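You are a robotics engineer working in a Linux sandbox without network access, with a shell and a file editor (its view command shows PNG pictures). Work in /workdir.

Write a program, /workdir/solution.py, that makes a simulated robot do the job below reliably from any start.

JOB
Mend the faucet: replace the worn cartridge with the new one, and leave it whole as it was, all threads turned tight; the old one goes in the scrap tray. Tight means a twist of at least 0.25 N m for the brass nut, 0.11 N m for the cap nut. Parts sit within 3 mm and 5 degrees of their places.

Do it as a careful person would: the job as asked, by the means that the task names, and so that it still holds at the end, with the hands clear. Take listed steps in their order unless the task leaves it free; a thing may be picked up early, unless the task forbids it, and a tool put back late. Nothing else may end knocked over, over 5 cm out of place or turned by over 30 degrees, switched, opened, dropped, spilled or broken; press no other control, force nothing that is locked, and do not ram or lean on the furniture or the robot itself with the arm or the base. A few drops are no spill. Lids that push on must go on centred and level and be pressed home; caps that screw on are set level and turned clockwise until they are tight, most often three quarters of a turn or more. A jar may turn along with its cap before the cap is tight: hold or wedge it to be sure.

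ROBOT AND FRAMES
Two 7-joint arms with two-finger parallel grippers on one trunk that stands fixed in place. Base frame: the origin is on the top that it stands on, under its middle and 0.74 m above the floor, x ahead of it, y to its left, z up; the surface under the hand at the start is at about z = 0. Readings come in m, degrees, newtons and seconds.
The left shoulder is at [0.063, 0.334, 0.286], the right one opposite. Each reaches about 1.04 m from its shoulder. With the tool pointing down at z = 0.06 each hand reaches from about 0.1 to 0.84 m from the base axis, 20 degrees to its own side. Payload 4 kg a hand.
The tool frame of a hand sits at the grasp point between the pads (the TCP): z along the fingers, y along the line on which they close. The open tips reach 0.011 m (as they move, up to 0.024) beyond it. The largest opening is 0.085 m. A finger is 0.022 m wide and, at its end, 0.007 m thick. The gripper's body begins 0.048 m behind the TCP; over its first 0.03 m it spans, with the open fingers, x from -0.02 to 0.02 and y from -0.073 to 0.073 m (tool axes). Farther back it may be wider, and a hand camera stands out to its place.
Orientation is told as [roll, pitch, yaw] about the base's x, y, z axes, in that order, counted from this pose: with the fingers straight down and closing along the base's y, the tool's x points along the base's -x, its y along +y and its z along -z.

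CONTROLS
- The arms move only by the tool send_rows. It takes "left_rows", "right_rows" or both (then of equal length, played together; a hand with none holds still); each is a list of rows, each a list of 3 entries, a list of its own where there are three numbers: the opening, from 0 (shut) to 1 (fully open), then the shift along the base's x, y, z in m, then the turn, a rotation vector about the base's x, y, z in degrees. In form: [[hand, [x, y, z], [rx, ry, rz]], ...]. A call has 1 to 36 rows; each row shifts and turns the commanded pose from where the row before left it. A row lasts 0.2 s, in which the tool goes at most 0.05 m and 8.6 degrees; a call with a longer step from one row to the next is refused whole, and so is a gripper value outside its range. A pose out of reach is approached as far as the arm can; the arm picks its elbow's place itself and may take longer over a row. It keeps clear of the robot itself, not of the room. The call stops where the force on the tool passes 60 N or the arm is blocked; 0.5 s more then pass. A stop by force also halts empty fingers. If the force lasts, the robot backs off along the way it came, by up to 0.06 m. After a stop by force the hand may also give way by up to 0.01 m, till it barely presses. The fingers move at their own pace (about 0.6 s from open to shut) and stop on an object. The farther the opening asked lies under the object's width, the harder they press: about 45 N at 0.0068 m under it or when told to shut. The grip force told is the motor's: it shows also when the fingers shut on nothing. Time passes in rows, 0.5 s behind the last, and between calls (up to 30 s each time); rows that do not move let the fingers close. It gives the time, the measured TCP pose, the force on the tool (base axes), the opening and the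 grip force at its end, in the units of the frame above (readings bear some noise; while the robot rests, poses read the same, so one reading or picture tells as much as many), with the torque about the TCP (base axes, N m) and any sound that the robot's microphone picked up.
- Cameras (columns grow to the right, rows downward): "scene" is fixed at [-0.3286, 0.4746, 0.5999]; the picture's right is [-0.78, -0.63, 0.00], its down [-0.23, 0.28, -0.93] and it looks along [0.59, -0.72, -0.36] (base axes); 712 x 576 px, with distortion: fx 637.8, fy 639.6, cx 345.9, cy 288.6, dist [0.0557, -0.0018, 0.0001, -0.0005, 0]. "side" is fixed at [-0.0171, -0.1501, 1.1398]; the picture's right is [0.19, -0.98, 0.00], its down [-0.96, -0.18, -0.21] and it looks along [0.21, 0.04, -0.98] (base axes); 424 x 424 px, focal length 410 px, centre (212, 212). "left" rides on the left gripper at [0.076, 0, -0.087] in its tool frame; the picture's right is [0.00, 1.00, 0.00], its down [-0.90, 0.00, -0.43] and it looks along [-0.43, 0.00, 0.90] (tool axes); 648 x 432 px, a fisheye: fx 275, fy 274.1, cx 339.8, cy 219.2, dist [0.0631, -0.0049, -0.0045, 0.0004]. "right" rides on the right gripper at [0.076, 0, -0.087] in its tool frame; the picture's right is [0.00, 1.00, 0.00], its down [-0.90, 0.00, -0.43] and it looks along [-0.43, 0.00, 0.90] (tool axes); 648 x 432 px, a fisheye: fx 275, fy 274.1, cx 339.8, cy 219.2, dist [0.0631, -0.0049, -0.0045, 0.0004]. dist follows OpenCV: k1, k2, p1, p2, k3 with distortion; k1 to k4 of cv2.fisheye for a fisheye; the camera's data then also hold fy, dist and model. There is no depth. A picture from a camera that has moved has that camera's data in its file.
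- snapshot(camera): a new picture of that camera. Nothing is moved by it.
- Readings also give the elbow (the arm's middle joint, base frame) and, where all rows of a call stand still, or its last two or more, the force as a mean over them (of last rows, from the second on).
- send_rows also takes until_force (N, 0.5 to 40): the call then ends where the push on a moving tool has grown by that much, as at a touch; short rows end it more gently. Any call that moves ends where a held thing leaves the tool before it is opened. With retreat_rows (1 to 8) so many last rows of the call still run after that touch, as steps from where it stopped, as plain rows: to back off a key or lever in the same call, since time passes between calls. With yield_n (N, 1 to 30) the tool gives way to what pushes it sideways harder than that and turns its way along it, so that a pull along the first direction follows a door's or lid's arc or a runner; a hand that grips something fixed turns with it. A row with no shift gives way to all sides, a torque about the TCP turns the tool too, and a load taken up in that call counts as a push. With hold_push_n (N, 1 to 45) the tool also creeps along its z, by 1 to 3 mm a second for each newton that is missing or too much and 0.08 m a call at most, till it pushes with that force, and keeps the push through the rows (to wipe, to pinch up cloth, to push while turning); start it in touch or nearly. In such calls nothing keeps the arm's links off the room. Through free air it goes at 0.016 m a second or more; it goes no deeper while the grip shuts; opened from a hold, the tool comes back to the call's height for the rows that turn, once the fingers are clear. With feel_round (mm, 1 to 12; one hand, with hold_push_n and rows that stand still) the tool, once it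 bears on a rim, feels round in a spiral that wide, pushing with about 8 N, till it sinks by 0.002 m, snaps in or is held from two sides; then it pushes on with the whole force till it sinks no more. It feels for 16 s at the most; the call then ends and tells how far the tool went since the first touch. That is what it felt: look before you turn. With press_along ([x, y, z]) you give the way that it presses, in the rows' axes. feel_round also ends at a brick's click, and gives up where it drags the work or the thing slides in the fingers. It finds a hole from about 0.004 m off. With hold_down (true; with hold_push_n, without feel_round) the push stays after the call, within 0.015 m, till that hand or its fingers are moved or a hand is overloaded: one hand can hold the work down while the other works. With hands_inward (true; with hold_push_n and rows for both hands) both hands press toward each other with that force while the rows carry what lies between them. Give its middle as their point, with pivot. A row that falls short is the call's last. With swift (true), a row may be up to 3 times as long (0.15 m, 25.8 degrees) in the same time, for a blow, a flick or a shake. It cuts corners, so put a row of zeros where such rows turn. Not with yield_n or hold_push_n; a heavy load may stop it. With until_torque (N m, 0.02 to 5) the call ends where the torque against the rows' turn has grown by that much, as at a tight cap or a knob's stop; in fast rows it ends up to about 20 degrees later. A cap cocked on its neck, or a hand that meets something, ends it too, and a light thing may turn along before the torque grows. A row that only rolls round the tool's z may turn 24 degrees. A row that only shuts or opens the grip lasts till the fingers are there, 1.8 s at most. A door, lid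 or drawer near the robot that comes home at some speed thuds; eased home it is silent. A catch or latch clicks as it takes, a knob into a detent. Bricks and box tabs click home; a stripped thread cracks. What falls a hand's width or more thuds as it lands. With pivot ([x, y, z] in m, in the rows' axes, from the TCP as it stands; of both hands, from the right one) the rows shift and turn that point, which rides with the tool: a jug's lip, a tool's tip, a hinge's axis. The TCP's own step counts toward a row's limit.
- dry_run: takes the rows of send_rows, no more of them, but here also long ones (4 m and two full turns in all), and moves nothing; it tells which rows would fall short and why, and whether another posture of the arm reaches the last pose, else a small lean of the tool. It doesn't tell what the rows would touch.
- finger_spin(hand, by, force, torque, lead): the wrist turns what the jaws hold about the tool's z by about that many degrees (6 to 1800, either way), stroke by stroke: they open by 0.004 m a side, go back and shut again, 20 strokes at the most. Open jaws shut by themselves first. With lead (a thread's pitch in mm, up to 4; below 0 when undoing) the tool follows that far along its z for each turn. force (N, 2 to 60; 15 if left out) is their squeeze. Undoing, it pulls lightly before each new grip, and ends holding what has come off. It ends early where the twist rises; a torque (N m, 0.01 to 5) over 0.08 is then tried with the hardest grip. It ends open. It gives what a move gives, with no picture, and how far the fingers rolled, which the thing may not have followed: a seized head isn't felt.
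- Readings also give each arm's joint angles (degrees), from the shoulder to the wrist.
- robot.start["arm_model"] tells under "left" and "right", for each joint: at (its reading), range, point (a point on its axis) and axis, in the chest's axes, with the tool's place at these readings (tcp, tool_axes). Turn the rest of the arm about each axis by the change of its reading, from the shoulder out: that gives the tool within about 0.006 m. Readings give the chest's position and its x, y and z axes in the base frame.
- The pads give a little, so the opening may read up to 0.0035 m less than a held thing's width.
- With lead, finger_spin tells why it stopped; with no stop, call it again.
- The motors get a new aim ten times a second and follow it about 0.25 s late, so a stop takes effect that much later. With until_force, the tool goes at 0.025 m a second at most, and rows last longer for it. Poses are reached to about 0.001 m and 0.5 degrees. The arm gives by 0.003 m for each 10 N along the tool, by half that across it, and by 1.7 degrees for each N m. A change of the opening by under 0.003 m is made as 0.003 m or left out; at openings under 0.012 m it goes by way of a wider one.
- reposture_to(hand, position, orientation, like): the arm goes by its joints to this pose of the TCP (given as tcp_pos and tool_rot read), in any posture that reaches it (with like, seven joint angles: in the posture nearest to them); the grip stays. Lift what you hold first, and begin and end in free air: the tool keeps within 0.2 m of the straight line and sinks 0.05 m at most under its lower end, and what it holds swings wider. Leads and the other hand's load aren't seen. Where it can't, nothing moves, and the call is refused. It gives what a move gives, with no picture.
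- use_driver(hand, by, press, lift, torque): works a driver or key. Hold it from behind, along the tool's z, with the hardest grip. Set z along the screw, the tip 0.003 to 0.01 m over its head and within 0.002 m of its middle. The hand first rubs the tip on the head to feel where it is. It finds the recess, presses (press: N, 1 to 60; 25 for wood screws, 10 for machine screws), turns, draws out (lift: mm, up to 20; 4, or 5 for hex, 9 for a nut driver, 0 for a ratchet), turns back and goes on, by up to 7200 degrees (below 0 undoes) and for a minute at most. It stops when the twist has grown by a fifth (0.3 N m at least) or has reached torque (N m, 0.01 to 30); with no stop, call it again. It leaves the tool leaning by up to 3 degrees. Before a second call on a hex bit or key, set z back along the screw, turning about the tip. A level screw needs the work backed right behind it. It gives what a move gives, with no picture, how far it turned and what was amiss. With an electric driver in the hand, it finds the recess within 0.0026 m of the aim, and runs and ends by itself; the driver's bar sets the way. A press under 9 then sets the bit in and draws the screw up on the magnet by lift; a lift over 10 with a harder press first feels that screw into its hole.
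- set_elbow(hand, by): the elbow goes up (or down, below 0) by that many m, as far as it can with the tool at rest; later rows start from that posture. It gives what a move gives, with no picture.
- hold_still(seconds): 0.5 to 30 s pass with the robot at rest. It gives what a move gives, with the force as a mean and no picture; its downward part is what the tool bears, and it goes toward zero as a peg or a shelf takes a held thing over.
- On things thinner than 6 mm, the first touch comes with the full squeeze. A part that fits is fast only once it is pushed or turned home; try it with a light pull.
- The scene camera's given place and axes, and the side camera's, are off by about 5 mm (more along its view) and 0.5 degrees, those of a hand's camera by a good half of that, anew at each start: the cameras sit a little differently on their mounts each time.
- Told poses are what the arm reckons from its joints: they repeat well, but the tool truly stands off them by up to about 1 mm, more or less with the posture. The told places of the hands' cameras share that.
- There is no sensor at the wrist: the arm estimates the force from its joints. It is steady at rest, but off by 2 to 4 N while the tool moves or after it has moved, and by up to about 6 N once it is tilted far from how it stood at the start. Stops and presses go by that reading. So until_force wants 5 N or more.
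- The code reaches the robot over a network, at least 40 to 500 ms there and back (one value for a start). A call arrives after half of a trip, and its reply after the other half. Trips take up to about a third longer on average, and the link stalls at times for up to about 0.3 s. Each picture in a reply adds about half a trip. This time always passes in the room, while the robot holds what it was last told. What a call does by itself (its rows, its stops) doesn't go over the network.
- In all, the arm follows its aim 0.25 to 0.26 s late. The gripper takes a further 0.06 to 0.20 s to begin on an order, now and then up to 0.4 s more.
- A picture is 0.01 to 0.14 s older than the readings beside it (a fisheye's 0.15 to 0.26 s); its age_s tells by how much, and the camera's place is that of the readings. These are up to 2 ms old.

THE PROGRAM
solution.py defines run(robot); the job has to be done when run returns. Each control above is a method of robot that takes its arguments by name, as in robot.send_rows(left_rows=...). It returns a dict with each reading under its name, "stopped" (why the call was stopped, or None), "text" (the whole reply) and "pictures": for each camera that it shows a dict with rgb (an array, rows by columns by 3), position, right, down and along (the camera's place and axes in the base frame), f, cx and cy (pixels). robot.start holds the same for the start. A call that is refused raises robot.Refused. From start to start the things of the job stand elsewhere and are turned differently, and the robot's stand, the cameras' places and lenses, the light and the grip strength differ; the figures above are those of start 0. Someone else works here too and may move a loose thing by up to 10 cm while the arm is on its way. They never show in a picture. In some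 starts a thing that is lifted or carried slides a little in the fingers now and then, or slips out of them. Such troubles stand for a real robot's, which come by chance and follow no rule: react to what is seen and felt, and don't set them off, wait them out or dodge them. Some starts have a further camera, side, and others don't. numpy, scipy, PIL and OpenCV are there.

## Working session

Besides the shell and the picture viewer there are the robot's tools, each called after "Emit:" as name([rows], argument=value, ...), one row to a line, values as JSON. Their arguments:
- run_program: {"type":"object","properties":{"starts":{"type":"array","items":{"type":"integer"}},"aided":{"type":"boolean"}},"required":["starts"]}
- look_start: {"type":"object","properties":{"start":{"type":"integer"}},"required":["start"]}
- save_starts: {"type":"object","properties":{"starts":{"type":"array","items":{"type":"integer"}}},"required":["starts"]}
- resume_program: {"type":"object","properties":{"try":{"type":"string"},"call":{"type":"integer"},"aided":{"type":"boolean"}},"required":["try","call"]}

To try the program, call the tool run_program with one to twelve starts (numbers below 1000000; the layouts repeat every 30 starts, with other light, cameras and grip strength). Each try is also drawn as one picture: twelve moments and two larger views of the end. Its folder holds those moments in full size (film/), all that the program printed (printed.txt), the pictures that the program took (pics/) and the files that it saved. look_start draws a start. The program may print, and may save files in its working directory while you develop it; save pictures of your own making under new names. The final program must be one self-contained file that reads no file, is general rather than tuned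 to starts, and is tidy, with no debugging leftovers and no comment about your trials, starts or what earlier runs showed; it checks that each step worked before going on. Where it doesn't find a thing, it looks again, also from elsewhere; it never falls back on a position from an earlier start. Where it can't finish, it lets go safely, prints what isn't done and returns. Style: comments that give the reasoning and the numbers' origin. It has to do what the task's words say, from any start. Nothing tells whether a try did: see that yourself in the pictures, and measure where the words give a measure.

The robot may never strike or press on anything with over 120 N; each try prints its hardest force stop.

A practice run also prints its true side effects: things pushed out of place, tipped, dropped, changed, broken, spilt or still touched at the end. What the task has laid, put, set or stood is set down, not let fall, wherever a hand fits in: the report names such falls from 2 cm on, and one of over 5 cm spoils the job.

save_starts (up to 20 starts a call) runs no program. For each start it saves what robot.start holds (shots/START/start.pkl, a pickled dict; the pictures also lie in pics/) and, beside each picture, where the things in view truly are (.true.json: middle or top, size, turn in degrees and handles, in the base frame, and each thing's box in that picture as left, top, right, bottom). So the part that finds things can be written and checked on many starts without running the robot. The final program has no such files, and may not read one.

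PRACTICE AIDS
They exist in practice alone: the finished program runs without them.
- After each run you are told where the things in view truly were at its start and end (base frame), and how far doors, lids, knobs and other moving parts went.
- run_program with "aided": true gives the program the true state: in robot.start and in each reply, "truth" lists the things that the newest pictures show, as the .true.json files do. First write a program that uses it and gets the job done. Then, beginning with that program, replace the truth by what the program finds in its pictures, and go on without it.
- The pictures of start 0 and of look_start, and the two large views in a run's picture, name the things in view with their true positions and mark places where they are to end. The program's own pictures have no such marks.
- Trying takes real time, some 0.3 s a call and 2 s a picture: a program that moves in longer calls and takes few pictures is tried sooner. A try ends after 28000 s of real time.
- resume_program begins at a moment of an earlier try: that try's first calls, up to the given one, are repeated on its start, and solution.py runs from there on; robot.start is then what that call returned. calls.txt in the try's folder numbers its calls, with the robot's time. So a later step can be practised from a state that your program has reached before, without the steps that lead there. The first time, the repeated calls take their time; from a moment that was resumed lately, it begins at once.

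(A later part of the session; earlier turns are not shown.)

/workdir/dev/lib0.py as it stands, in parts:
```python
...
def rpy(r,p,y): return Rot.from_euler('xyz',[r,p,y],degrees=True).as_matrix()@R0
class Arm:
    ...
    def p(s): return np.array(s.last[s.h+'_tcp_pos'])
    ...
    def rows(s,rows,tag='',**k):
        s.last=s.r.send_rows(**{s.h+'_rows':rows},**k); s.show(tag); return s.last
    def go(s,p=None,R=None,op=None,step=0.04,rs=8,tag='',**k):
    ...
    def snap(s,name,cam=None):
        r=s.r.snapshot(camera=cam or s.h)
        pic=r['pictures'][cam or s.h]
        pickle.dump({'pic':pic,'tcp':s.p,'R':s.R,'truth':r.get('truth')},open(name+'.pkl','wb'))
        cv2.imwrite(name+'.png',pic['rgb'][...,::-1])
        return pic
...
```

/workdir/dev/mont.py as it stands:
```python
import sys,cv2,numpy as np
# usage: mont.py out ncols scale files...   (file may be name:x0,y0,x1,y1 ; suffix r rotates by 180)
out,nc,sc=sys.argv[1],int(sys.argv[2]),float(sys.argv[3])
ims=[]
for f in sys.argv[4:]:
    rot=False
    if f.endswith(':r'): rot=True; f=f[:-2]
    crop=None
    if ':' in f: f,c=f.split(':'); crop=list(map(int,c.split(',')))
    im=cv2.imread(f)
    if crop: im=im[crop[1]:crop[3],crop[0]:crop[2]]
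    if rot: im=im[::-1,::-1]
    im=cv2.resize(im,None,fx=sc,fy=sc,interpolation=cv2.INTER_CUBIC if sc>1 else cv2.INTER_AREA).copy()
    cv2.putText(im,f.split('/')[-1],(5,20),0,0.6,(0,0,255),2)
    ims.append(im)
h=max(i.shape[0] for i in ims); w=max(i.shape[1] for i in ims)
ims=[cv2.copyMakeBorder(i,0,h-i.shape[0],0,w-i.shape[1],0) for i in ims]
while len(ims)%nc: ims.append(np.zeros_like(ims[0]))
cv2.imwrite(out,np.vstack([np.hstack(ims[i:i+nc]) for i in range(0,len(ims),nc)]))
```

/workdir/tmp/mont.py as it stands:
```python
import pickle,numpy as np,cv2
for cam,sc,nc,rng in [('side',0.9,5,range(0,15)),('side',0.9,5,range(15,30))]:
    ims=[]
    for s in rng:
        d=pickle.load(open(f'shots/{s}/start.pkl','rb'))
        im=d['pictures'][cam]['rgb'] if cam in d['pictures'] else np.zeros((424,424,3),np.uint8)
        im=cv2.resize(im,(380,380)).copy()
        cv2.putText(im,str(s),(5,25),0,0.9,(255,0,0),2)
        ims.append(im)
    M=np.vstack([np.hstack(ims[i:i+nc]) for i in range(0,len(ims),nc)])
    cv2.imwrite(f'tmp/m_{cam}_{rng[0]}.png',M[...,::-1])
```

```bash
cd /workdir; cat > dev/pr.sh <<'E'
grep -v 'allow a turn' runs/$1*/printed.txt | sed 's/stopped in row.*changed by as much.*/STOP/' | awk '!(/^     T/ && seen[$0]++)'
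E
sh dev/pr.sh 007
```

```text
 t 198.3 p [0.3254, -0.1009, 0.1527] r [-0.1, 0.0, -90.2] F [-0.9, 0.5, 0.0] T [-0.12, -0.06, 0.07] op 0.0707 g 0.0 j7 34.6 
fix t 199.1 p [0.3249, -0.0998, 0.153] r [0.0, 0.0, -89.7] F [0.3, 0.0, -0.5] T [-0.08, -0.05, 0.02] op 0.0707 g 0.1 j7 34.9 
grip t 200.9 p [0.3244, -0.0988, 0.1531] r [0.0, 0.0, -89.7] F [0.9, 0.0, -1.0] T [0.01, 0.02, -0.08] op 0.06 g 0.0 j7 34.7 
back t 203.6 p [0.3248, -0.0978, 0.1532] r [0.0, 0.3, 105.3] F [0.5, 0.3, -1.3] T [-0.13, -0.02, 0.15] op 0.06 g 0.0 j7 -59.0 
grip t 204.8 p [0.3246, -0.0987, 0.1537] r [0.0, 0.3, 105.3] F [-2.0, 0.2, 0.8] T [-0.1, -0.58, -0.21] op 0.0461 g 36.4 j7 -58.9 
break t 205.7 p [0.3246, -0.0987, 0.1537] r [0.1, 0.2, 107.2] F [-3.7, 0.7, 1.8] T [-0.14, -0.71, -0.27] op 0.0461 g 37.0 j7 -57.4 
break t 206.5 p [0.3245, -0.0988, 0.1536] r [0.0, 0.2, 109.1] F [0.9, -0.4, -1.5] T [0.21, -0.19, 0.01] op 0.0461 g 36.4 j7 -55.8 
break t 207.3 p [0.3245, -0.0988, 0.1536] r [0.0, 0.2, 111.1] F [2.8, 0.8, -1.8] T [-0.12, 0.45, -0.03] op 0.0461 g 37.1 j7 -54.1 
break t 208.1 p [0.3245, -0.0988, 0.1536] r [0.1, 0.2, 113.2] F [-2.8, -1.1, 2.5] T [-0.16, -0.67, -0.23] op 0.0461 g 37.2 j7 -52.5 
break t 208.9 p [0.3245, -0.0988, 0.1536] r [0.1, 0.1, 115.3] F [-2.9, 0.0, 1.8] T [-0.01, -0.59, -0.09] op 0.0461 g 36.4 j7 -50.8 
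break t 209.8 p [0.3244, -0.0988, 0.1536] r [0.1, 0.1, 117.1] F [1.1, 0.3, -1.7] T [0.23, -0.17, 0.03] op 0.0461 g 36.4 j7 -49.4 
undo t 214.5 p [0.3249, -0.099, 0.1548] r [0.1, -0.2, 87.1] F [-3.9, -4.4, -2.8] T [0.06, 0.52, -0.11] op 0.0461 g 36.3 j7 153.7 
     T new cartridge [0.217, -0.103, 0.05] [0.035, 0.035, 0.1] 168.0 0 [0.0, 0.1]
     T brass nut [0.325, -0.1, 0.14] [0.048, 0.048, 0.018] -108.0 0 [0.131, 0.149]
     T trim dome [0.451, -0.391, 0.016] [0.055, 0.055, 0.032] -90.0 0 [0.0, 0.032]
     T faucet lever [0.45, -0.161, 0.013] [0.115, 0.04, 0.026] -90.0 0 [0.0, 0.026]
     T cap nut [0.45, -0.3, 0.008] [0.027, 0.027, 0.015] -3.0 0 [0.0, 0.015]
     T worn cartridge [0.325, -0.1, 0.148] [0.035, 0.035, 0.1] -90.0 0 [0.098, 0.198]
pull t 215.5 p [0.3249, -0.099, 0.1548] r [0.1, 0.0, 87.1] F [-3.0, -4.0, -10.3] T [0.22, 0.26, -0.09] op 0.0461 g 37.1 j7 153.7 
unpull t 216.3 p [0.3249, -0.099, 0.1548] r [0.1, -0.1, 87.2] F [-5.0, -4.6, -2.4] T [-0.21, -0.18, 0.19] op 0.0461 g 37.2 j7 153.7 
grip t 217.8 p [0.3251, -0.0989, 0.155] r [0.1, -0.2, 87.3] F [-0.7, 0.9, -1.9] T [-0.3, -0.27, 0.0] op 0.0604 g 0.0 j7 153.9 
back t 222.4 p [0.3246, -0.0991, 0.1548] r [0.1, 0.3, 117.1] F [0.7, -0.1, -0.6] T [-0.05, 0.02, -0.03] op 0.0604 g 0.1 j7 -45.5 
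grip t 223.4 p [0.3247, -0.099, 0.1547] r [0.1, 0.3, 117.2] F [0.4, 0.4, -0.2] T [-0.21, 0.02, -0.01] op 0.0461 g 36.7 j7 -45.4 
undo t 228.1 p [0.3248, -0.0994, 0.1559] r [0.2, -0.1, 87.2] F [-5.2, -2.4, -3.1] T [-0.09, -0.06, -0.2] op 0.0461 g 36.5 j7 155.6 
     T brass nut [0.325, -0.1, 0.141] [0.048, 0.048, 0.018] -138.0 0 [0.132, 0.15]
pull t 229.1 p [0.3248, -0.0994, 0.1559] r [0.2, 0.0, 87.3] F [-3.9, -1.7, -10.2] T [-0.01, -0.07, -0.21] op 0.0461 g 35.9 j7 155.6 
unpull t 229.9 p [0.3248, -0.0994, 0.1559] r [0.1, 0.0, 87.3] F [-4.6, -3.0, -3.1] T [-0.05, -0.03, -0.21] op 0.0461 g 36.9 j7 155.6 
grip t 231.3 p [0.3252, -0.0992, 0.1562] r [0.1, -0.2, 87.4] F [1.1, -0.6, -0.6] T [0.08, 0.14, -0.17] op 0.0604 g 0.1 j7 155.8 
back t 236.2 p [0.3246, -0.0989, 0.1564] r [-0.1, 0.2, 117.0] F [0.2, -0.3, -1.2] T [-0.11, -0.08, -0.21] op 0.0604 g 0.0 j7 -49.6 
grip t 237.5 p [0.3246, -0.0991, 0.1563] r [-0.1, 0.2, 117.1] F [0.2, -0.3, -1.0] T [-0.1, -0.07, -0.21] op 0.0461 g 37.1 j7 -49.5 
undo t 242.2 p [0.3246, -0.0993, 0.1578] r [0.1, 0.0, 87.2] F [-3.5, -3.0, -4.0] T [0.03, 0.17, -0.17] op 0.0461 g 36.2 j7 152.9 
     T brass nut [0.325, -0.1, 0.143] [0.048, 0.048, 0.018] -168.0 0 [0.134, 0.152]
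pull t 243.2 p [0.3246, -0.0993, 0.1578] r [0.1, 0.0, 87.3] F [-4.0, -0.2, -10.1] T [-0.01, -0.17, -0.08] op 0.0461 g 36.3 j7 153.0 
unpull t 244.0 p [0.3246, -0.0994, 0.1578] r [0.2, 0.0, 87.3] F [-5.0, -1.1, -2.4] T [-0.09, -0.2, -0.04] op 0.0461 g 36.5 j7 153.0 
grip t 245.7 p [0.3247, -0.0993, 0.1579] r [0.1, -0.1, 87.2] F [0.3, 0.1, -0.3] T [-0.02, -0.04, 0.0] op 0.0604 g 0.2 j7 153.0 
back t 250.3 p [0.3249, -0.0987, 0.1581] r [0.0, 0.4, 117.1] F [0.2, -0.1, -0.6] T [-0.15, -0.17, -0.09] op 0.0604 g 0.0 j7 -44.2 
grip t 251.3 p [0.3244, -0.0988, 0.1579] r [0.2, 0.3, 117.2] F [-0.6, 0.0, -1.0] T [-0.13, -0.11, -0.12] op 0.0461 g 36.9 j7 -44.2 
undo t 256.0 p [0.3246, -0.0987, 0.1607] r [-0.1, 0.0, 87.3] F [-2.2, -3.6, 0.7] T [-0.32, 0.11, -0.23] op 0.0461 g 36.6 j7 155.5 
     T brass nut [0.325, -0.1, 0.146] [0.048, 0.048, 0.018] 163.0 0 [0.136, 0.155]
pull t 257.0 p [0.3247, -0.0988, 0.1618] r [-0.1, 0.1, 87.4] F [-2.7, -4.5, -3.5] T [-0.2, 0.14, -0.17] op 0.0461 g 36.1 j7 155.6 
unpull t 257.8 p [0.325, -0.0985, 0.1606] r [-0.1, 0.2, 87.3] F [-2.7, -5.0, 0.9] T [-0.28, 0.15, -0.16] op 0.0461 g 36.9 j7 155.5 
grip t 259.2 p [0.3248, -0.0983, 0.1612] r [-0.2, -0.1, 87.6] F [0.3, -0.2, -2.0] T [-0.11, -0.05, -0.08] op 0.0604 g 0.2 j7 155.7 
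back t 264.0 p [0.3246, -0.0991, 0.1591] r [0.0, 0.0, 117.2] F [0.7, 0.8, -1.4] T [-0.22, 0.21, -0.08] op 0.0604 g 0.1 j7 -41.7 
grip t 265.7 p [0.3244, -0.0991, 0.1594] r [0.0, 0.0, 117.3] F [0.9, 1.1, -1.3] T [-0.29, 0.21, -0.08] op 0.0464 g 36.1 j7 -41.7 
undo t 270.4 p [0.3248, -0.0985, 0.1604] r [0.3, 0.1, 87.1] F [0.6, -0.8, -1.2] T [-0.02, -0.09, 0.0] op 0.0464 g 36.5 j7 155.6 
     T brass nut [0.325, -0.1, 0.144] [0.048, 0.048, 0.018] 130.0 0 [0.135, 0.153]
pull t 271.5 p [0.3247, -0.099, 0.1632] r [0.3, 0.2, 86.9] F [1.7, -0.3, -2.1] T [-0.12, -0.04, -0.12] op 0.0464 g 36.1 j7 155.6 
 t 273.7 p [0.3247, -0.0996, 0.2356] r [0.3, 0.1, 87.4] F [1.1, 0.1, -2.9] T [-0.18, 0.08, -0.19] op 0.0464 g 36.0 j7 159.9 
roll t 276.4 p [0.324, -0.0998, 0.2355] r [0.1, 0.4, -77.6] F [1.0, -0.2, -1.2] T [0.03, 0.13, -0.25] op 0.0464 g 36.6 j7 61.7 
 t 277.6 p [0.3246, -0.1002, 0.2804] r [0.2, -0.2, -90.2] F [0.2, 1.4, -2.5] T [-0.28, -0.1, -0.11] op 0.0464 g 36.5 j7 48.6 
 t 280.9 p [0.4401, -0.469, 0.2796] r [-0.3, -0.2, -90.1] F [-0.4, 0.7, -1.2] T [-0.29, -0.18, 0.04] op 0.0464 g 36.3 j7 117.1 
     T brass nut [0.44, -0.468, 0.263] [0.048, 0.048, 0.018] -47.0 0 [0.254, 0.273]
 t 283.9 p [0.4409, -0.4702, 0.0332] r [0.1, 0.2, -90.1] F [-0.8, -0.8, -1.1] T [-0.11, -0.25, -0.14] op 0.0464 g 36.0 j7 129.9 
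down t 285.7 p [0.4399, -0.4706, 0.0253] r [0.1, 0.2, -90.1] F [0.1, -0.5, -0.9] T [0.03, 0.01, -0.02] op 0.0464 g 36.7 j7 130.2 STOP
grip t 286.9 p [0.4398, -0.4706, 0.0253] r [0.1, 0.2, -90.1] F [0.2, -0.4, -1.3] T [0.04, 0.01, -0.01] op 0.0644 g 0.0 j7 130.2 
 t 288.1 p [0.4395, -0.4699, 0.0658] r [-0.1, -0.3, -89.7] F [1.2, -0.5, -2.5] T [0.06, 0.18, -0.09] op 0.0644 g 0.2 j7 127.0 
     T brass nut [0.44, -0.47, 0.009] [0.048, 0.048, 0.018] -46.0 0 [0.0, 0.018]
 t 290.2 p [0.4403, -0.4694, 0.2804] r [0.1, 0.1, -89.8] F [-0.6, 1.4, -1.7] T [-0.34, -0.17, 0.08] op 0.0644 g 0.1 j7 117.7 
 t 293.6 p [0.3251, -0.1017, 0.2798] r [0.0, 0.2, -90.3] F [-0.5, 0.3, -1.0] T [-0.16, 0.01, 0.07] op 0.0452 g 0.2 j7 48.8 
 t 295.4 p [0.3244, -0.0991, 0.2147] r [-0.2, 0.0, -89.8] F [1.1, -0.2, -1.0] T [0.07, 0.14, -0.11] op 0.0452 g 0.0 j7 49.5 
 t 296.6 p [0.326, -0.1004, 0.1715] r [0.4, -0.4, -90.3] F [0.5, 0.7, -0.9] T [-0.08, 0.1, 0.12] op 0.0452 g 0.1 j7 48.1 
fix t 297.4 p [0.3246, -0.1, 0.1704] r [-0.3, 0.2, -90.0] F [0.3, 0.5, -1.2] T [-0.23, 0.02, -0.11] op 0.0452 g 0.1 j7 49.7 
fix t 298.2 p [0.3244, -0.0996, 0.1709] r [-0.2, 0.2, -89.9] F [-0.1, 0.8, -1.0] T [-0.22, -0.01, -0.16] op 0.0452 g 0.0 j7 49.6 
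grip t 299.6 p [0.3245, -0.0996, 0.171] r [0.0, -0.3, -89.9] F [-0.4, 0.6, -0.9] T [-0.14, -0.21, 0.03] op 0.0248 g 38.7 j7 48.8 
pull t 300.6 p [0.3251, -0.0995, 0.1754] r [0.0, -0.3, -89.9] F [-0.3, -0.9, -2.8] T [0.09, -0.05, -0.13] op 0.0248 g 38.5 j7 48.8 
pull t 301.7 p [0.3249, -0.0998, 0.1789] r [0.0, -0.3, -89.9] F [1.2, -0.4, -2.7] T [0.03, -0.01, -0.11] op 0.0248 g 38.2 j7 48.8 
pull t 302.7 p [0.3249, -0.0999, 0.1828] r [0.0, -0.3, -89.9] F [0.2, -0.1, -2.9] T [-0.07, -0.07, -0.07] op 0.0248 g 38.5 j7 48.8 
pull t 303.7 p [0.3249, -0.0996, 0.187] r [0.0, -0.2, -89.9] F [0.1, 0.1, -2.5] T [-0.04, -0.14, -0.11] op 0.0248 g 37.9 j7 48.8 
pull t 304.7 p [0.3252, -0.0996, 0.1912] r [0.0, -0.3, -89.9] F [-0.1, 0.8, -1.9] T [-0.09, -0.11, -0.1] op 0.0248 g 38.6 j7 48.8 
pull t 305.7 p [0.3248, -0.0999, 0.1956] r [0.0, -0.2, -89.9] F [-0.2, 0.5, -1.4] T [-0.13, -0.04, -0.23] op 0.0248 g 37.9 j7 48.8 
 t 307.5 p [0.3245, -0.0997, 0.2405] r [-0.1, 0.3, -89.9] F [0.3, -0.9, -1.7] T [0.12, 0.06, -0.14] op 0.0248 g 38.3 j7 49.5 
 t 309.1 p [0.325, -0.0997, 0.2788] r [0.0, -0.3, -89.9] F [1.4, -0.4, -1.5] T [0.05, 0.18, -0.07] op 0.0248 g 38.5 j7 48.9 
 t 311.7 p [0.3189, -0.3242, 0.2805] r [0.2, 0.2, -90.3] F [-0.8, -0.4, -2.7] T [-0.06, 0.0, -0.03] op 0.0248 g 38.3 j7 86.7 
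     T worn cartridge [0.319, -0.324, 0.258] [0.035, 0.035, 0.1] -90.0 1 [0.207, 0.308]
 t 313.5 p [0.3191, -0.3241, 0.0824] r [-0.2, 0.1, -89.9] F [0.9, 1.1, -2.2] T [-0.3, 0.04, -0.07] op 0.0248 g 38.2 j7 104.1 
down t 315.0 p [0.3195, -0.3234, 0.077] r [0.0, 0.0, -90.0] F [1.3, 1.1, -2.2] T [-0.09, -0.07, -0.06] op 0.0248 g 38.5 j7 104.4 STOP
grip t 316.9 p [0.3187, -0.3247, 0.0768] r [0.0, 0.0, -90.0] F [0.9, 1.1, -0.8] T [-0.18, -0.02, -0.03] op 0.0405 g 0.1 j7 104.7 
 t 317.9 p [0.3185, -0.3243, 0.1174] r [0.1, 0.1, -90.0] F [0.4, 0.4, -2.2] T [0.07, 0.21, -0.37] op 0.0405 g 0.1 j7 98.6 
     T worn cartridge [0.319, -0.324, 0.054] [0.035, 0.035, 0.1] -90.0 0 [0.004, 0.104]
 t 319.8 p [0.3193, -0.323, 0.2798] r [0.1, 0.1, -90.0] F [0.9, -0.3, -2.7] T [0.03, 0.13, -0.08] op 0.0405 g 0.1 j7 86.5 
 t 322.3 p [0.3258, -0.1007, 0.216] r [-0.1, -0.2, -90.1] F [0.8, 0.5, -2.3] T [-0.07, 0.21, -0.04] op 0.0405 g 0.0 j7 49.8 
 t 323.7 p [0.3248, -0.1007, 0.163] r [-0.2, -0.1, -90.0] F [-0.8, -2.5, 10.7] T [0.0, 0.25, 0.18] op 0.0411 g 3.6 j7 50.1 
 t 326.2 p [0.325, -0.1751, 0.1558] r [0.1, 0.0, -89.8] F [-0.5, 0.3, -0.8] T [-0.06, -0.01, -0.25] op 0.0405 g 0.1 j7 61.2 
 t 328.0 p [0.3252, -0.0991, 0.2507] r [0.2, 0.0, -89.8] F [0.5, -0.2, -1.8] T [-0.04, -0.03, -0.13] op 0.0405 g 0.0 j7 49.0 
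 t 329.4 p [0.2164, -0.1034, 0.2498] r [0.1, 0.0, -90.0] F [1.3, 0.1, -0.8] T [0.06, 0.23, -0.1] op 0.0405 g 0.1 j7 34.8 
 t 330.9 p [0.2171, -0.1031, 0.1195] r [0.0, -0.1, -90.0] F [0.5, 0.2, -0.2] T [0.05, 0.05, -0.04] op 0.0405 g 0.1 j7 32.2 
 t 332.1 p [0.217, -0.1031, 0.0727] r [0.0, -0.1, -90.0] F [0.0, 1.0, -0.2] T [-0.13, -0.16, -0.01] op 0.0405 g 0.1 j7 30.2 
grip t 333.4 p [0.217, -0.1029, 0.073] r [-0.1, 0.2, -90.3] F [0.5, 0.4, 0.2] T [-0.05, 0.05, 0.13] op 0.0245 g 41.6 j7 30.5 
 t 335.2 p [0.2171, -0.1031, 0.2509] r [-0.2, -0.1, -89.9] F [-0.5, 0.8, -2.8] T [-0.21, -0.15, -0.13] op 0.0245 g 41.3 j7 35.2 
 t 337.1 p [0.324, -0.0994, 0.2492] r [0.1, 0.0, -90.3] F [-0.4, 0.2, -2.1] T [-0.11, -0.08, 0.01] op 0.0245 g 41.5 j7 48.3 
 t 338.8 p [0.3267, -0.1006, 0.2262] r [0.0, 0.0, -89.8] F [-0.5, 0.1, -0.5] T [-0.04, -0.05, -0.15] op 0.0245 g 41.9 j7 49.8 
fix t 339.6 p [0.3245, -0.0997, 0.2256] r [0.0, 0.0, -89.8] F [-0.4, -0.3, 0.1] T [0.13, -0.04, -0.18] op 0.0245 g 41.5 j7 49.5 
fix t 340.5 p [0.325, -0.1006, 0.2255] r [0.0, 0.0, -90.3] F [-0.6, -0.3, -1.3] T [0.23, -0.01, -0.11] op 0.0245 g 41.5 j7 49.2 
     T new cartridge [0.325, -0.101, 0.203] [0.035, 0.035, 0.1] 168.0 1 [0.152, 0.253]
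ins t 341.7 p [0.325, -0.1006, 0.2194] r [0.0, 0.0, -90.3] F [-0.4, 0.6, -0.9] T [-0.08, -0.14, 0.05] op 0.0245 g 41.8 j7 49.2 
ins t 342.7 p [0.3249, -0.1007, 0.2129] r [0.0, 0.0, -90.3] F [0.2, 0.4, -0.3] T [-0.07, 0.01, -0.03] op 0.0245 g 41.8 j7 49.2 
ins t 343.7 p [0.325, -0.0994, 0.2078] r [-0.1, 0.2, -90.2] F [-1.3, 1.6, -0.6] T [-0.01, 0.16, 0.04] op 0.0245 g 41.7 j7 49.5 
ins t 344.9 p [0.325, -0.0996, 0.2021] r [0.0, 0.1, -90.3] F [-0.3, 0.5, 0.2] T [0.14, 0.14, -0.01] op 0.0245 g 41.3 j7 49.2 
ins t 345.9 p [0.3249, -0.0997, 0.1962] r [0.0, 0.1, -90.3] F [0.1, 2.0, 0.2] T [0.0, -0.11, 0.08] op 0.0245 g 41.4 j7 49.2 
ins t 346.9 p [0.3249, -0.0995, 0.1896] r [0.0, 0.1, -90.3] F [-0.3, 2.0, 0.3] T [-0.17, 0.17, 0.16] op 0.0245 g 41.8 j7 49.2 
ins t 347.9 p [0.3248, -0.0996, 0.184] r [0.0, 0.1, -90.3] F [-0.8, 1.5, 0.5] T [-0.09, -0.03, 0.08] op 0.0245 g 41.1 j7 49.2 
ins t 348.9 p [0.3248, -0.0996, 0.1772] r [0.0, 0.1, -90.3] F [0.3, 1.8, -0.2] T [-0.1, 0.11, -0.01] op 0.0245 g 41.4 j7 49.1 
ins t 350.0 p [0.325, -0.0998, 0.1721] r [0.0, 0.2, -90.3] F [-1.6, 2.0, 0.4] T [0.02, -0.03, 0.26] op 0.0245 g 41.5 j7 49.3 
ins t 351.0 p [0.3252, -0.0997, 0.1708] r [-0.2, 0.1, -90.2] F [-2.9, -0.1, 12.1] T [-0.09, 0.16, 0.21] op 0.0245 g 41.9 j7 49.4 
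ins t 352.4 p [0.3252, -0.0997, 0.1707] r [0.0, 0.1, -90.3] F [-0.8, 0.8, 0.9] T [-0.22, 0.15, 0.17] op 0.0245 g 41.3 j7 49.0 STOP
     | STOP
     T new cartridge [0.325, -0.1, 0.148] [0.035, 0.035, 0.1] 168.0 0 [0.098, 0.198]
```

```bash
cd /workdir; d=runs/007_start7; tail -2 $d/calls.txt; python3 dev/mont.py tmp/a.png 4 2.0 $d/nut_held.png:220,120,460,360 $d/nut_parked.png:220,90,460,330 $d/old0.png:220,90,460,330 $d/old1.png:220,120,460,360 $d/old_held.png:220,120,460,360 $d/old_parked.png:220,90,460,330 $d/bore0.png:220,90,460,330 $d/bore2.png:220,20,460,260 $d/new0.png:220,90,460,330 $d/new1.png:220,120,460,360 $d/new2.png:220,120,460,360 $d/new3.png:220,120,460,360
```

```text
209 352.4 s send_rows
210 352.5 s snapshot
```

View /workdir/tmp/a.png

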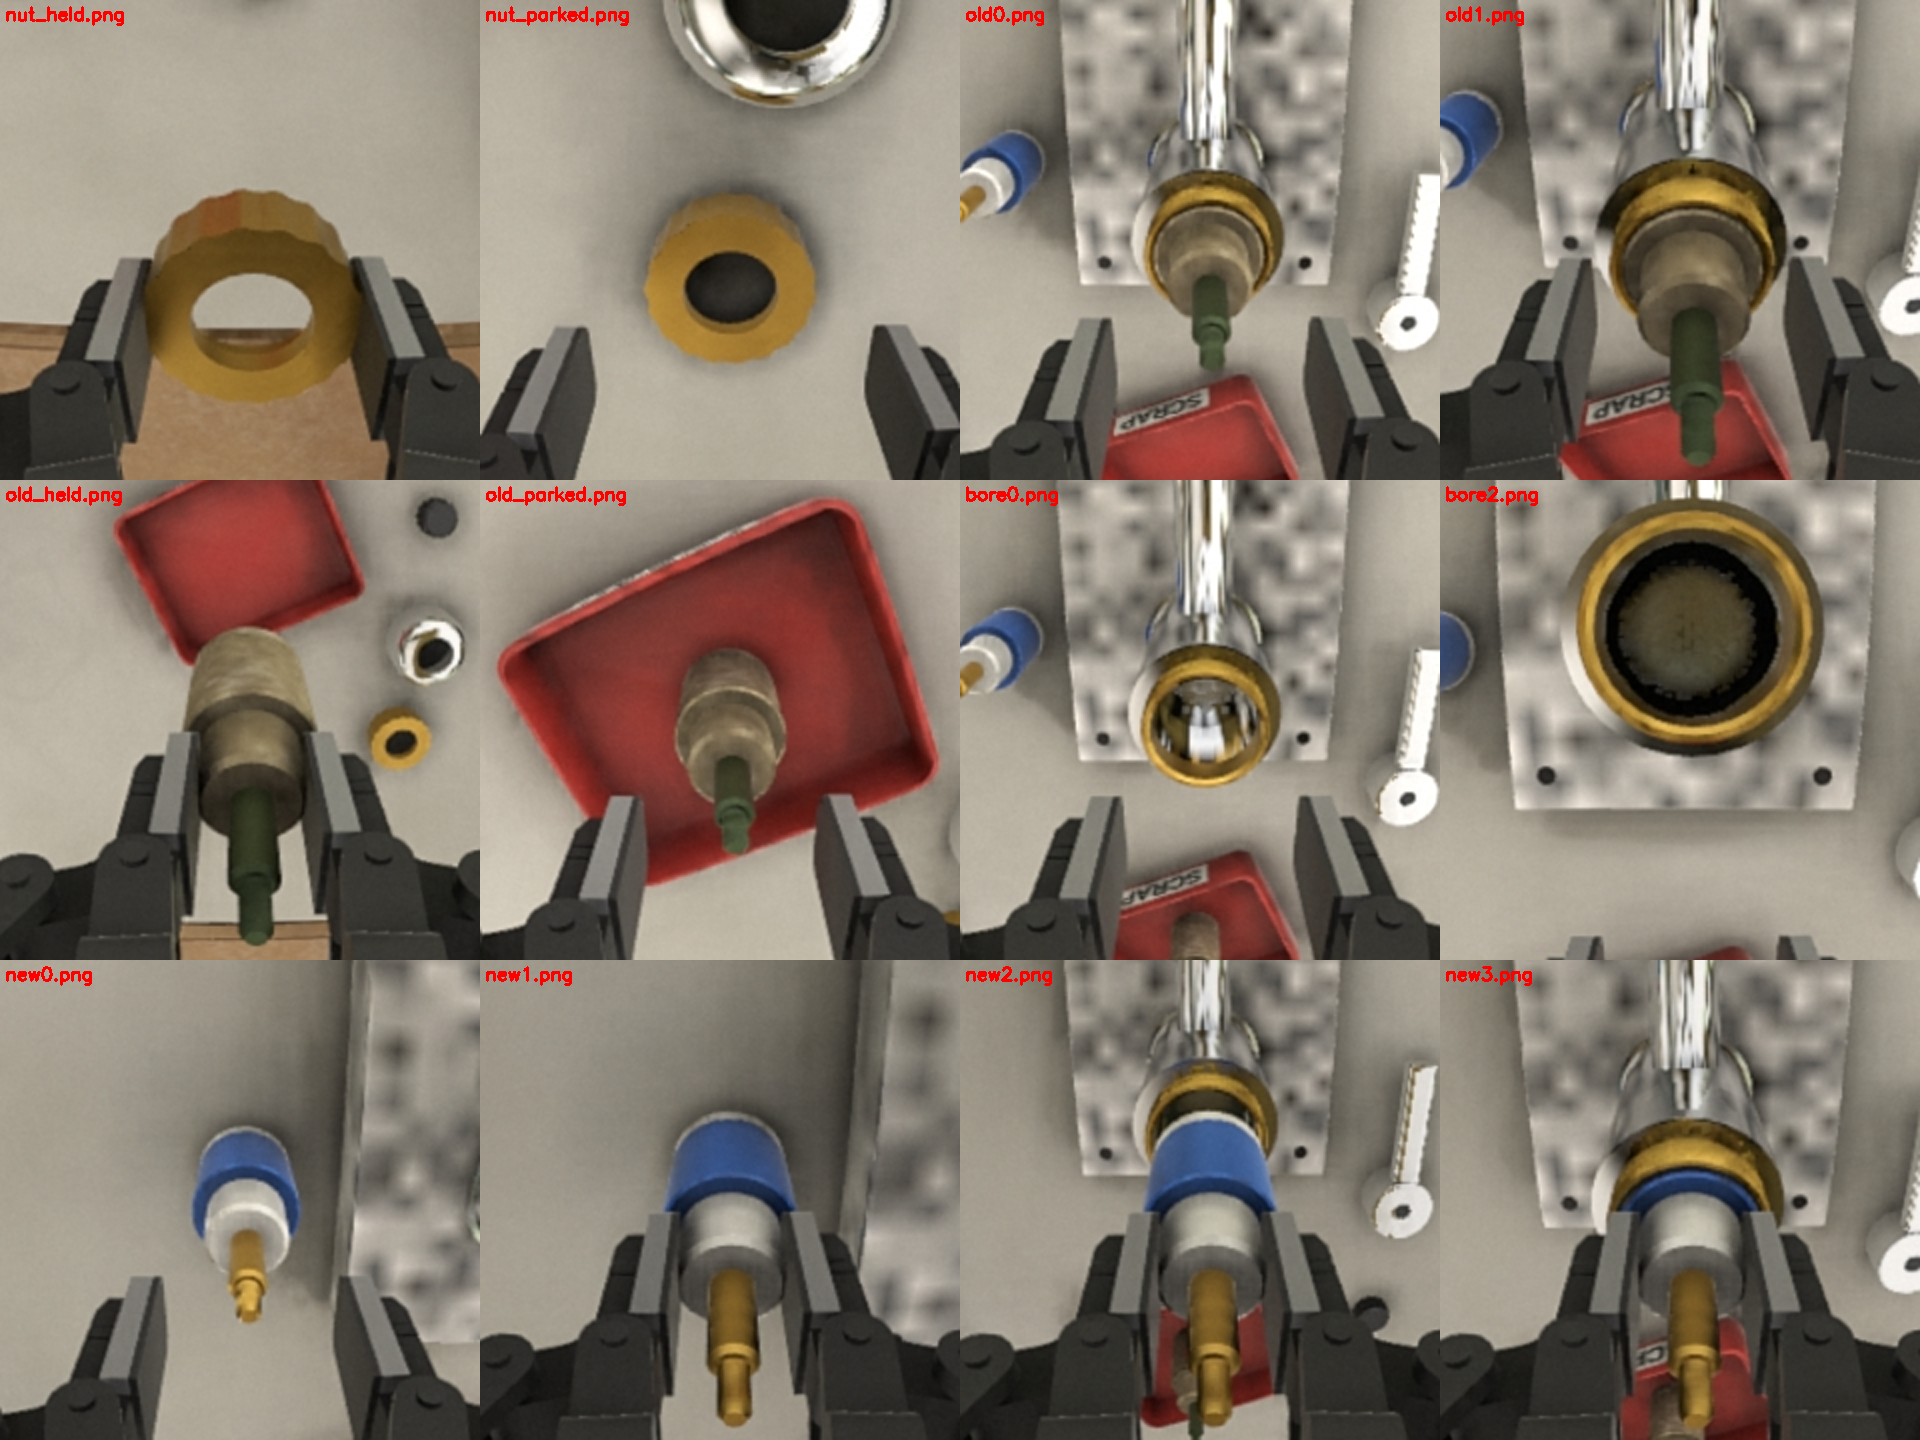

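```bash
cd /workdir; cat > dev/e6.py <<'E'
def tips(w): return 0.011+0.0131/0.0139*(np.sqrt(0.05715**2-(w/2-0.005)**2)-0.0431)
def roll(a,deg,dz=0,tag='roll',step=24,**k):
    n=int(np.ceil(abs(deg)/step))
    a.rows([[a.op,[0,0,dz/n],[0,0,deg/n]]]*n,tag,**k)
    a.extra()
def centre(a,p,R):
    a.go(p,R)
    for i in range(2):
        if np.linalg.norm(a.p-p)>0.0005: a.go(p,R,tag='fix')
def pick(a,xy,z,w,R,sq=0.008):
    a.go([a.p[0],a.p[1],0.25],R); a.go([*xy,0.25],R,op=(w+0.016)/0.085); centre(a,np.array([*xy,z]),R); a.grip(w-sq); a.go([*xy,0.26],R)
def screw(a,w,pitch,name,tmax):
    a.rows([[a.op,[0,0,-0.0015],[0,0,0]]],'preload')
    for i in range(6):
        if i<2:
            roll(a,-300,dz=-pitch*300/360,tag='screw',until_torque=0.4)
        else:
            for k in range(5):
                roll(a,-60,dz=-pitch*60/360,tag='slow',step=6,until_torque=0.25)
                if a.last['stopped']: break
        a.snap(f'{name}_{i}')
        if a.last['stopped']: break
        a.grip(w+0.012); roll(a,300,tag='back'); a.grip(w-0.008)
    for k in range(14):
        roll(a,-3,tag='step')
        if a.last['right_torque'][2]>tmax: break
    a.snap(f'{name}_t')
def run(robot):
    a=Arm(robot,'right'); c=np.array([0.325,-0.1]); R=rpy(0,0,-90)
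    a.grip(0.04)
    z=0.002+tips(0.048)
    pick(a,(0.44,-0.47),z,0.048,R)
    a.go([*c,0.26],R); roll(a,150); R2=rpy(0,0,60)
    centre(a,np.array([*c,0.225]),R2); centre(a,np.array([*c,0.190]),R2); a.snap('nut_over')
    a.go([*c,0.15],R2,step=0.004,until_force=6,tag='down'); a.snap('nut_on')
    screw(a,0.048,0.0015,'nut',0.6)
    a.grip(0.064); a.snap('nut_done'); a.go([*c,0.25],a.R); a.go(None,R)
    z=0.004+tips(0.055)
    pick(a,(0.4507,-0.3906),z,0.055,R)
    a.go([*c,0.26],R); centre(a,np.array([*c,0.225]),R); centre(a,np.array([*c,0.18]),R)
    a.go([*c,0.145],R,step=0.004,until_force=6,tag='down'); a.snap('dome_on')
    for k in range(8):
        a.rows([[a.op,[0,0,-0.0015],[0,0,0]]],'press'); a.extra()
        if a.last['right_wrist_force'][2]>25: break
    a.snap('dome_pressed'); a.rows([[a.op,[0,0,0.006],[0,0,0]]],'relax'); a.grip(0.07)
    z=0.003+tips(0.04)
    pick(a,(0.45,-0.1995),z,0.04,R)
    a.go([*c,0.26],R); centre(a,np.array([*c,0.228]),R); a.snap('lever_over')
    a.go([*c,0.183],R,step=0.004,until_force=8,tag='down'); a.snap('lever_on'); a.grip(0.056)
    z=0.002+tips(0.027)
    pick(a,(0.45,-0.3),z,0.027,R)
    a.go([*c,0.26],R); roll(a,150); centre(a,np.array([*c,0.228]),R2); a.snap('cap_over')
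    a.go([*c,0.21],R2,step=0.004,until_force=6,tag='down'); a.snap('cap_on')
    screw(a,0.027,0.001,'cap',0.35)
    a.grip(0.04); roll(a,100,tag='back'); a.grip(0.0)
    for k in range(16): roll(a,-4,tag='over')
    a.snap('cap_over')
    a.grip(0.04); a.go([*c,0.26],a.R); a.snap('end')
E
cat dev/lib0.py dev/e6.py > solution.py
```

```text
(no output)
```

Emit:
resume_program(try="007_start7", call=210, aided=true)

```text
start 7: the program ran to its end; ended at 573 s after 153 calls; force stops 0; side effects: none; picture: runs/008_start7/film.png
truly, at the start (base frame, m): new cartridge middle [0.217, -0.103, 0.05], turned 168.0 degrees; trim dome middle [0.325, -0.1, 0.145], turned -90.0 degrees; faucet lever middle [0.325, -0.062, 0.176], turned -90.0 degrees; cap nut middle [0.325, -0.1, 0.197], turned -90.0 degrees; scrap top [0.319, -0.324, 0.004], turned -156.0 degrees; leaflet middle [0.62, 0.212, 0.133], turned -90.0 degrees; scrap tray middle [0.319, -0.324, 0.016], turned -156.0 degrees
truly, at the end (base frame, m): new cartridge middle [0.325, -0.1, 0.148], turned 168.0 degrees; brass nut middle [0.325, -0.1, 0.139], turned 102.0 degrees; trim dome middle [0.325, -0.1, 0.146], turned -89.0 degrees; faucet lever middle [0.343, -0.133, 0.176], turned 118.0 degrees; cap nut middle [0.325, -0.1, 0.198], turned 134.0 degrees; worn cartridge middle [0.319, -0.324, 0.054], turned -90.0 degrees; scrap top [0.319, -0.324, 0.004], turned -156.0 degrees; scrap tray middle [0.319, -0.324, 0.016], turned -156.0 degrees
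95, 0.2133] r [-0.1, -0.4, 48.2] F [4.1, 1.4, -0.6] T [-0.09, 0.28, 0.09] op 0.026 g 46.7 j7 124.6 
     | right joints allow a turn about the tool's z of: [360.0, -60.0]
over t 567.3 p [0.3251, -0.0995, 0.2133] r [-0.1, -0.4, 44.0] F [4.3, 1.1, -1.5] T [-0.05, 0.15, 0.12] op 0.026 g 46.7 j7 121.2 
     | right joints allow a turn about the tool's z of: [350.0, -70.0]
over t 568.2 p [0.3251, -0.0996, 0.2133] r [-0.1, -0.4, 40.2] F [3.2, 1.4, -0.4] T [0.02, 0.11, 0.15] op 0.026 g 46.9 j7 118.1 
     | right joints allow a turn about the tool's z of: [350.0, -70.0]
over t 569.0 p [0.3252, -0.0996, 0.2133] r [0.0, -0.4, 36.2] F [2.3, 1.8, -1.6] T [-0.09, -0.04, 0.04] op 0.026 g 47.0 j7 114.9 
     | right joints allow a turn about the tool's z of: [350.0, -80.0]
over t 569.8 p [0.3252, -0.0996, 0.2133] r [-0.1, -0.3, 32.0] F [3.5, 1.8, 0.5] T [-0.28, 0.26, 0.18] op 0.026 g 47.1 j7 111.5 
     | right joints allow a turn about the tool's z of: [340.0, -80.0]
over t 570.6 p [0.3252, -0.0997, 0.2133] r [0.0, -0.3, 28.3] F [3.1, 2.6, -1.0] T [0.11, 0.18, 0.15] op 0.026 g 46.6 j7 108.0 
     | right joints allow a turn about the tool's z of: [340.0, -80.0]
     T new cartridge [0.325, -0.1, 0.148] [0.035, 0.035, 0.1] 168.0 0 [0.098, 0.198]
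     T brass nut [0.325, -0.1, 0.139] [0.048, 0.048, 0.018] 102.0 0 [0.13, 0.148]
     T trim dome [0.325, -0.1, 0.146] [0.055, 0.055, 0.032] -89.0 0 [0.13, 0.162]
     T faucet lever [0.343, -0.133, 0.176] [0.115, 0.04, 0.026] 118.0 0 [0.163, 0.189]
     T cap nut [0.325, -0.1, 0.198] [0.027, 0.027, 0.015] 134.0 0 [0.19, 0.205]
     T worn cartridge [0.319, -0.324, 0.054] [0.035, 0.035, 0.1] -90.0 0 [0.004, 0.104]
grip t 572.0 p [0.3243, -0.1001, 0.2129] r [-0.1, -0.3, 27.7] F [0.8, 1.0, -1.0] T [-0.07, 0.17, -0.11] op 0.0399 g 0.0 j7 107.4 
     | right joints allow a turn about the tool's z of: [340.0, -80.0]
 t 573.0 p [0.325, -0.1003, 0.2606] r [0.0, -0.4, 27.7] F [0.5, 0.1, -1.5] T [-0.02, 0.17, -0.11] op 0.0399 g 0.1 j7 110.8 
     T new cartridge [0.325, -0.1, 0.148] [0.035, 0.035, 0.1] 168.0 0 [0.098, 0.198]
     T brass nut [0.325, -0.1, 0.139] [0.048, 0.048, 0.018] 102.0 0 [0.13, 0.148]
     T trim dome [0.325, -0.1, 0.146] [0.055, 0.055, 0.032] -89.0 0 [0.13, 0.162]
     T faucet lever [0.343, -0.133, 0.176] [0.115, 0.04, 0.026] 118.0 0 [0.163, 0.189]
     T cap nut [0.325, -0.1, 0.198] [0.027, 0.027, 0.015] 134.0 0 [0.19, 0.205]
     T worn cartridge [0.319, -0.324, 0.054] [0.035, 0.035, 0.1] -90.0 0 [0.004, 0.104]
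```

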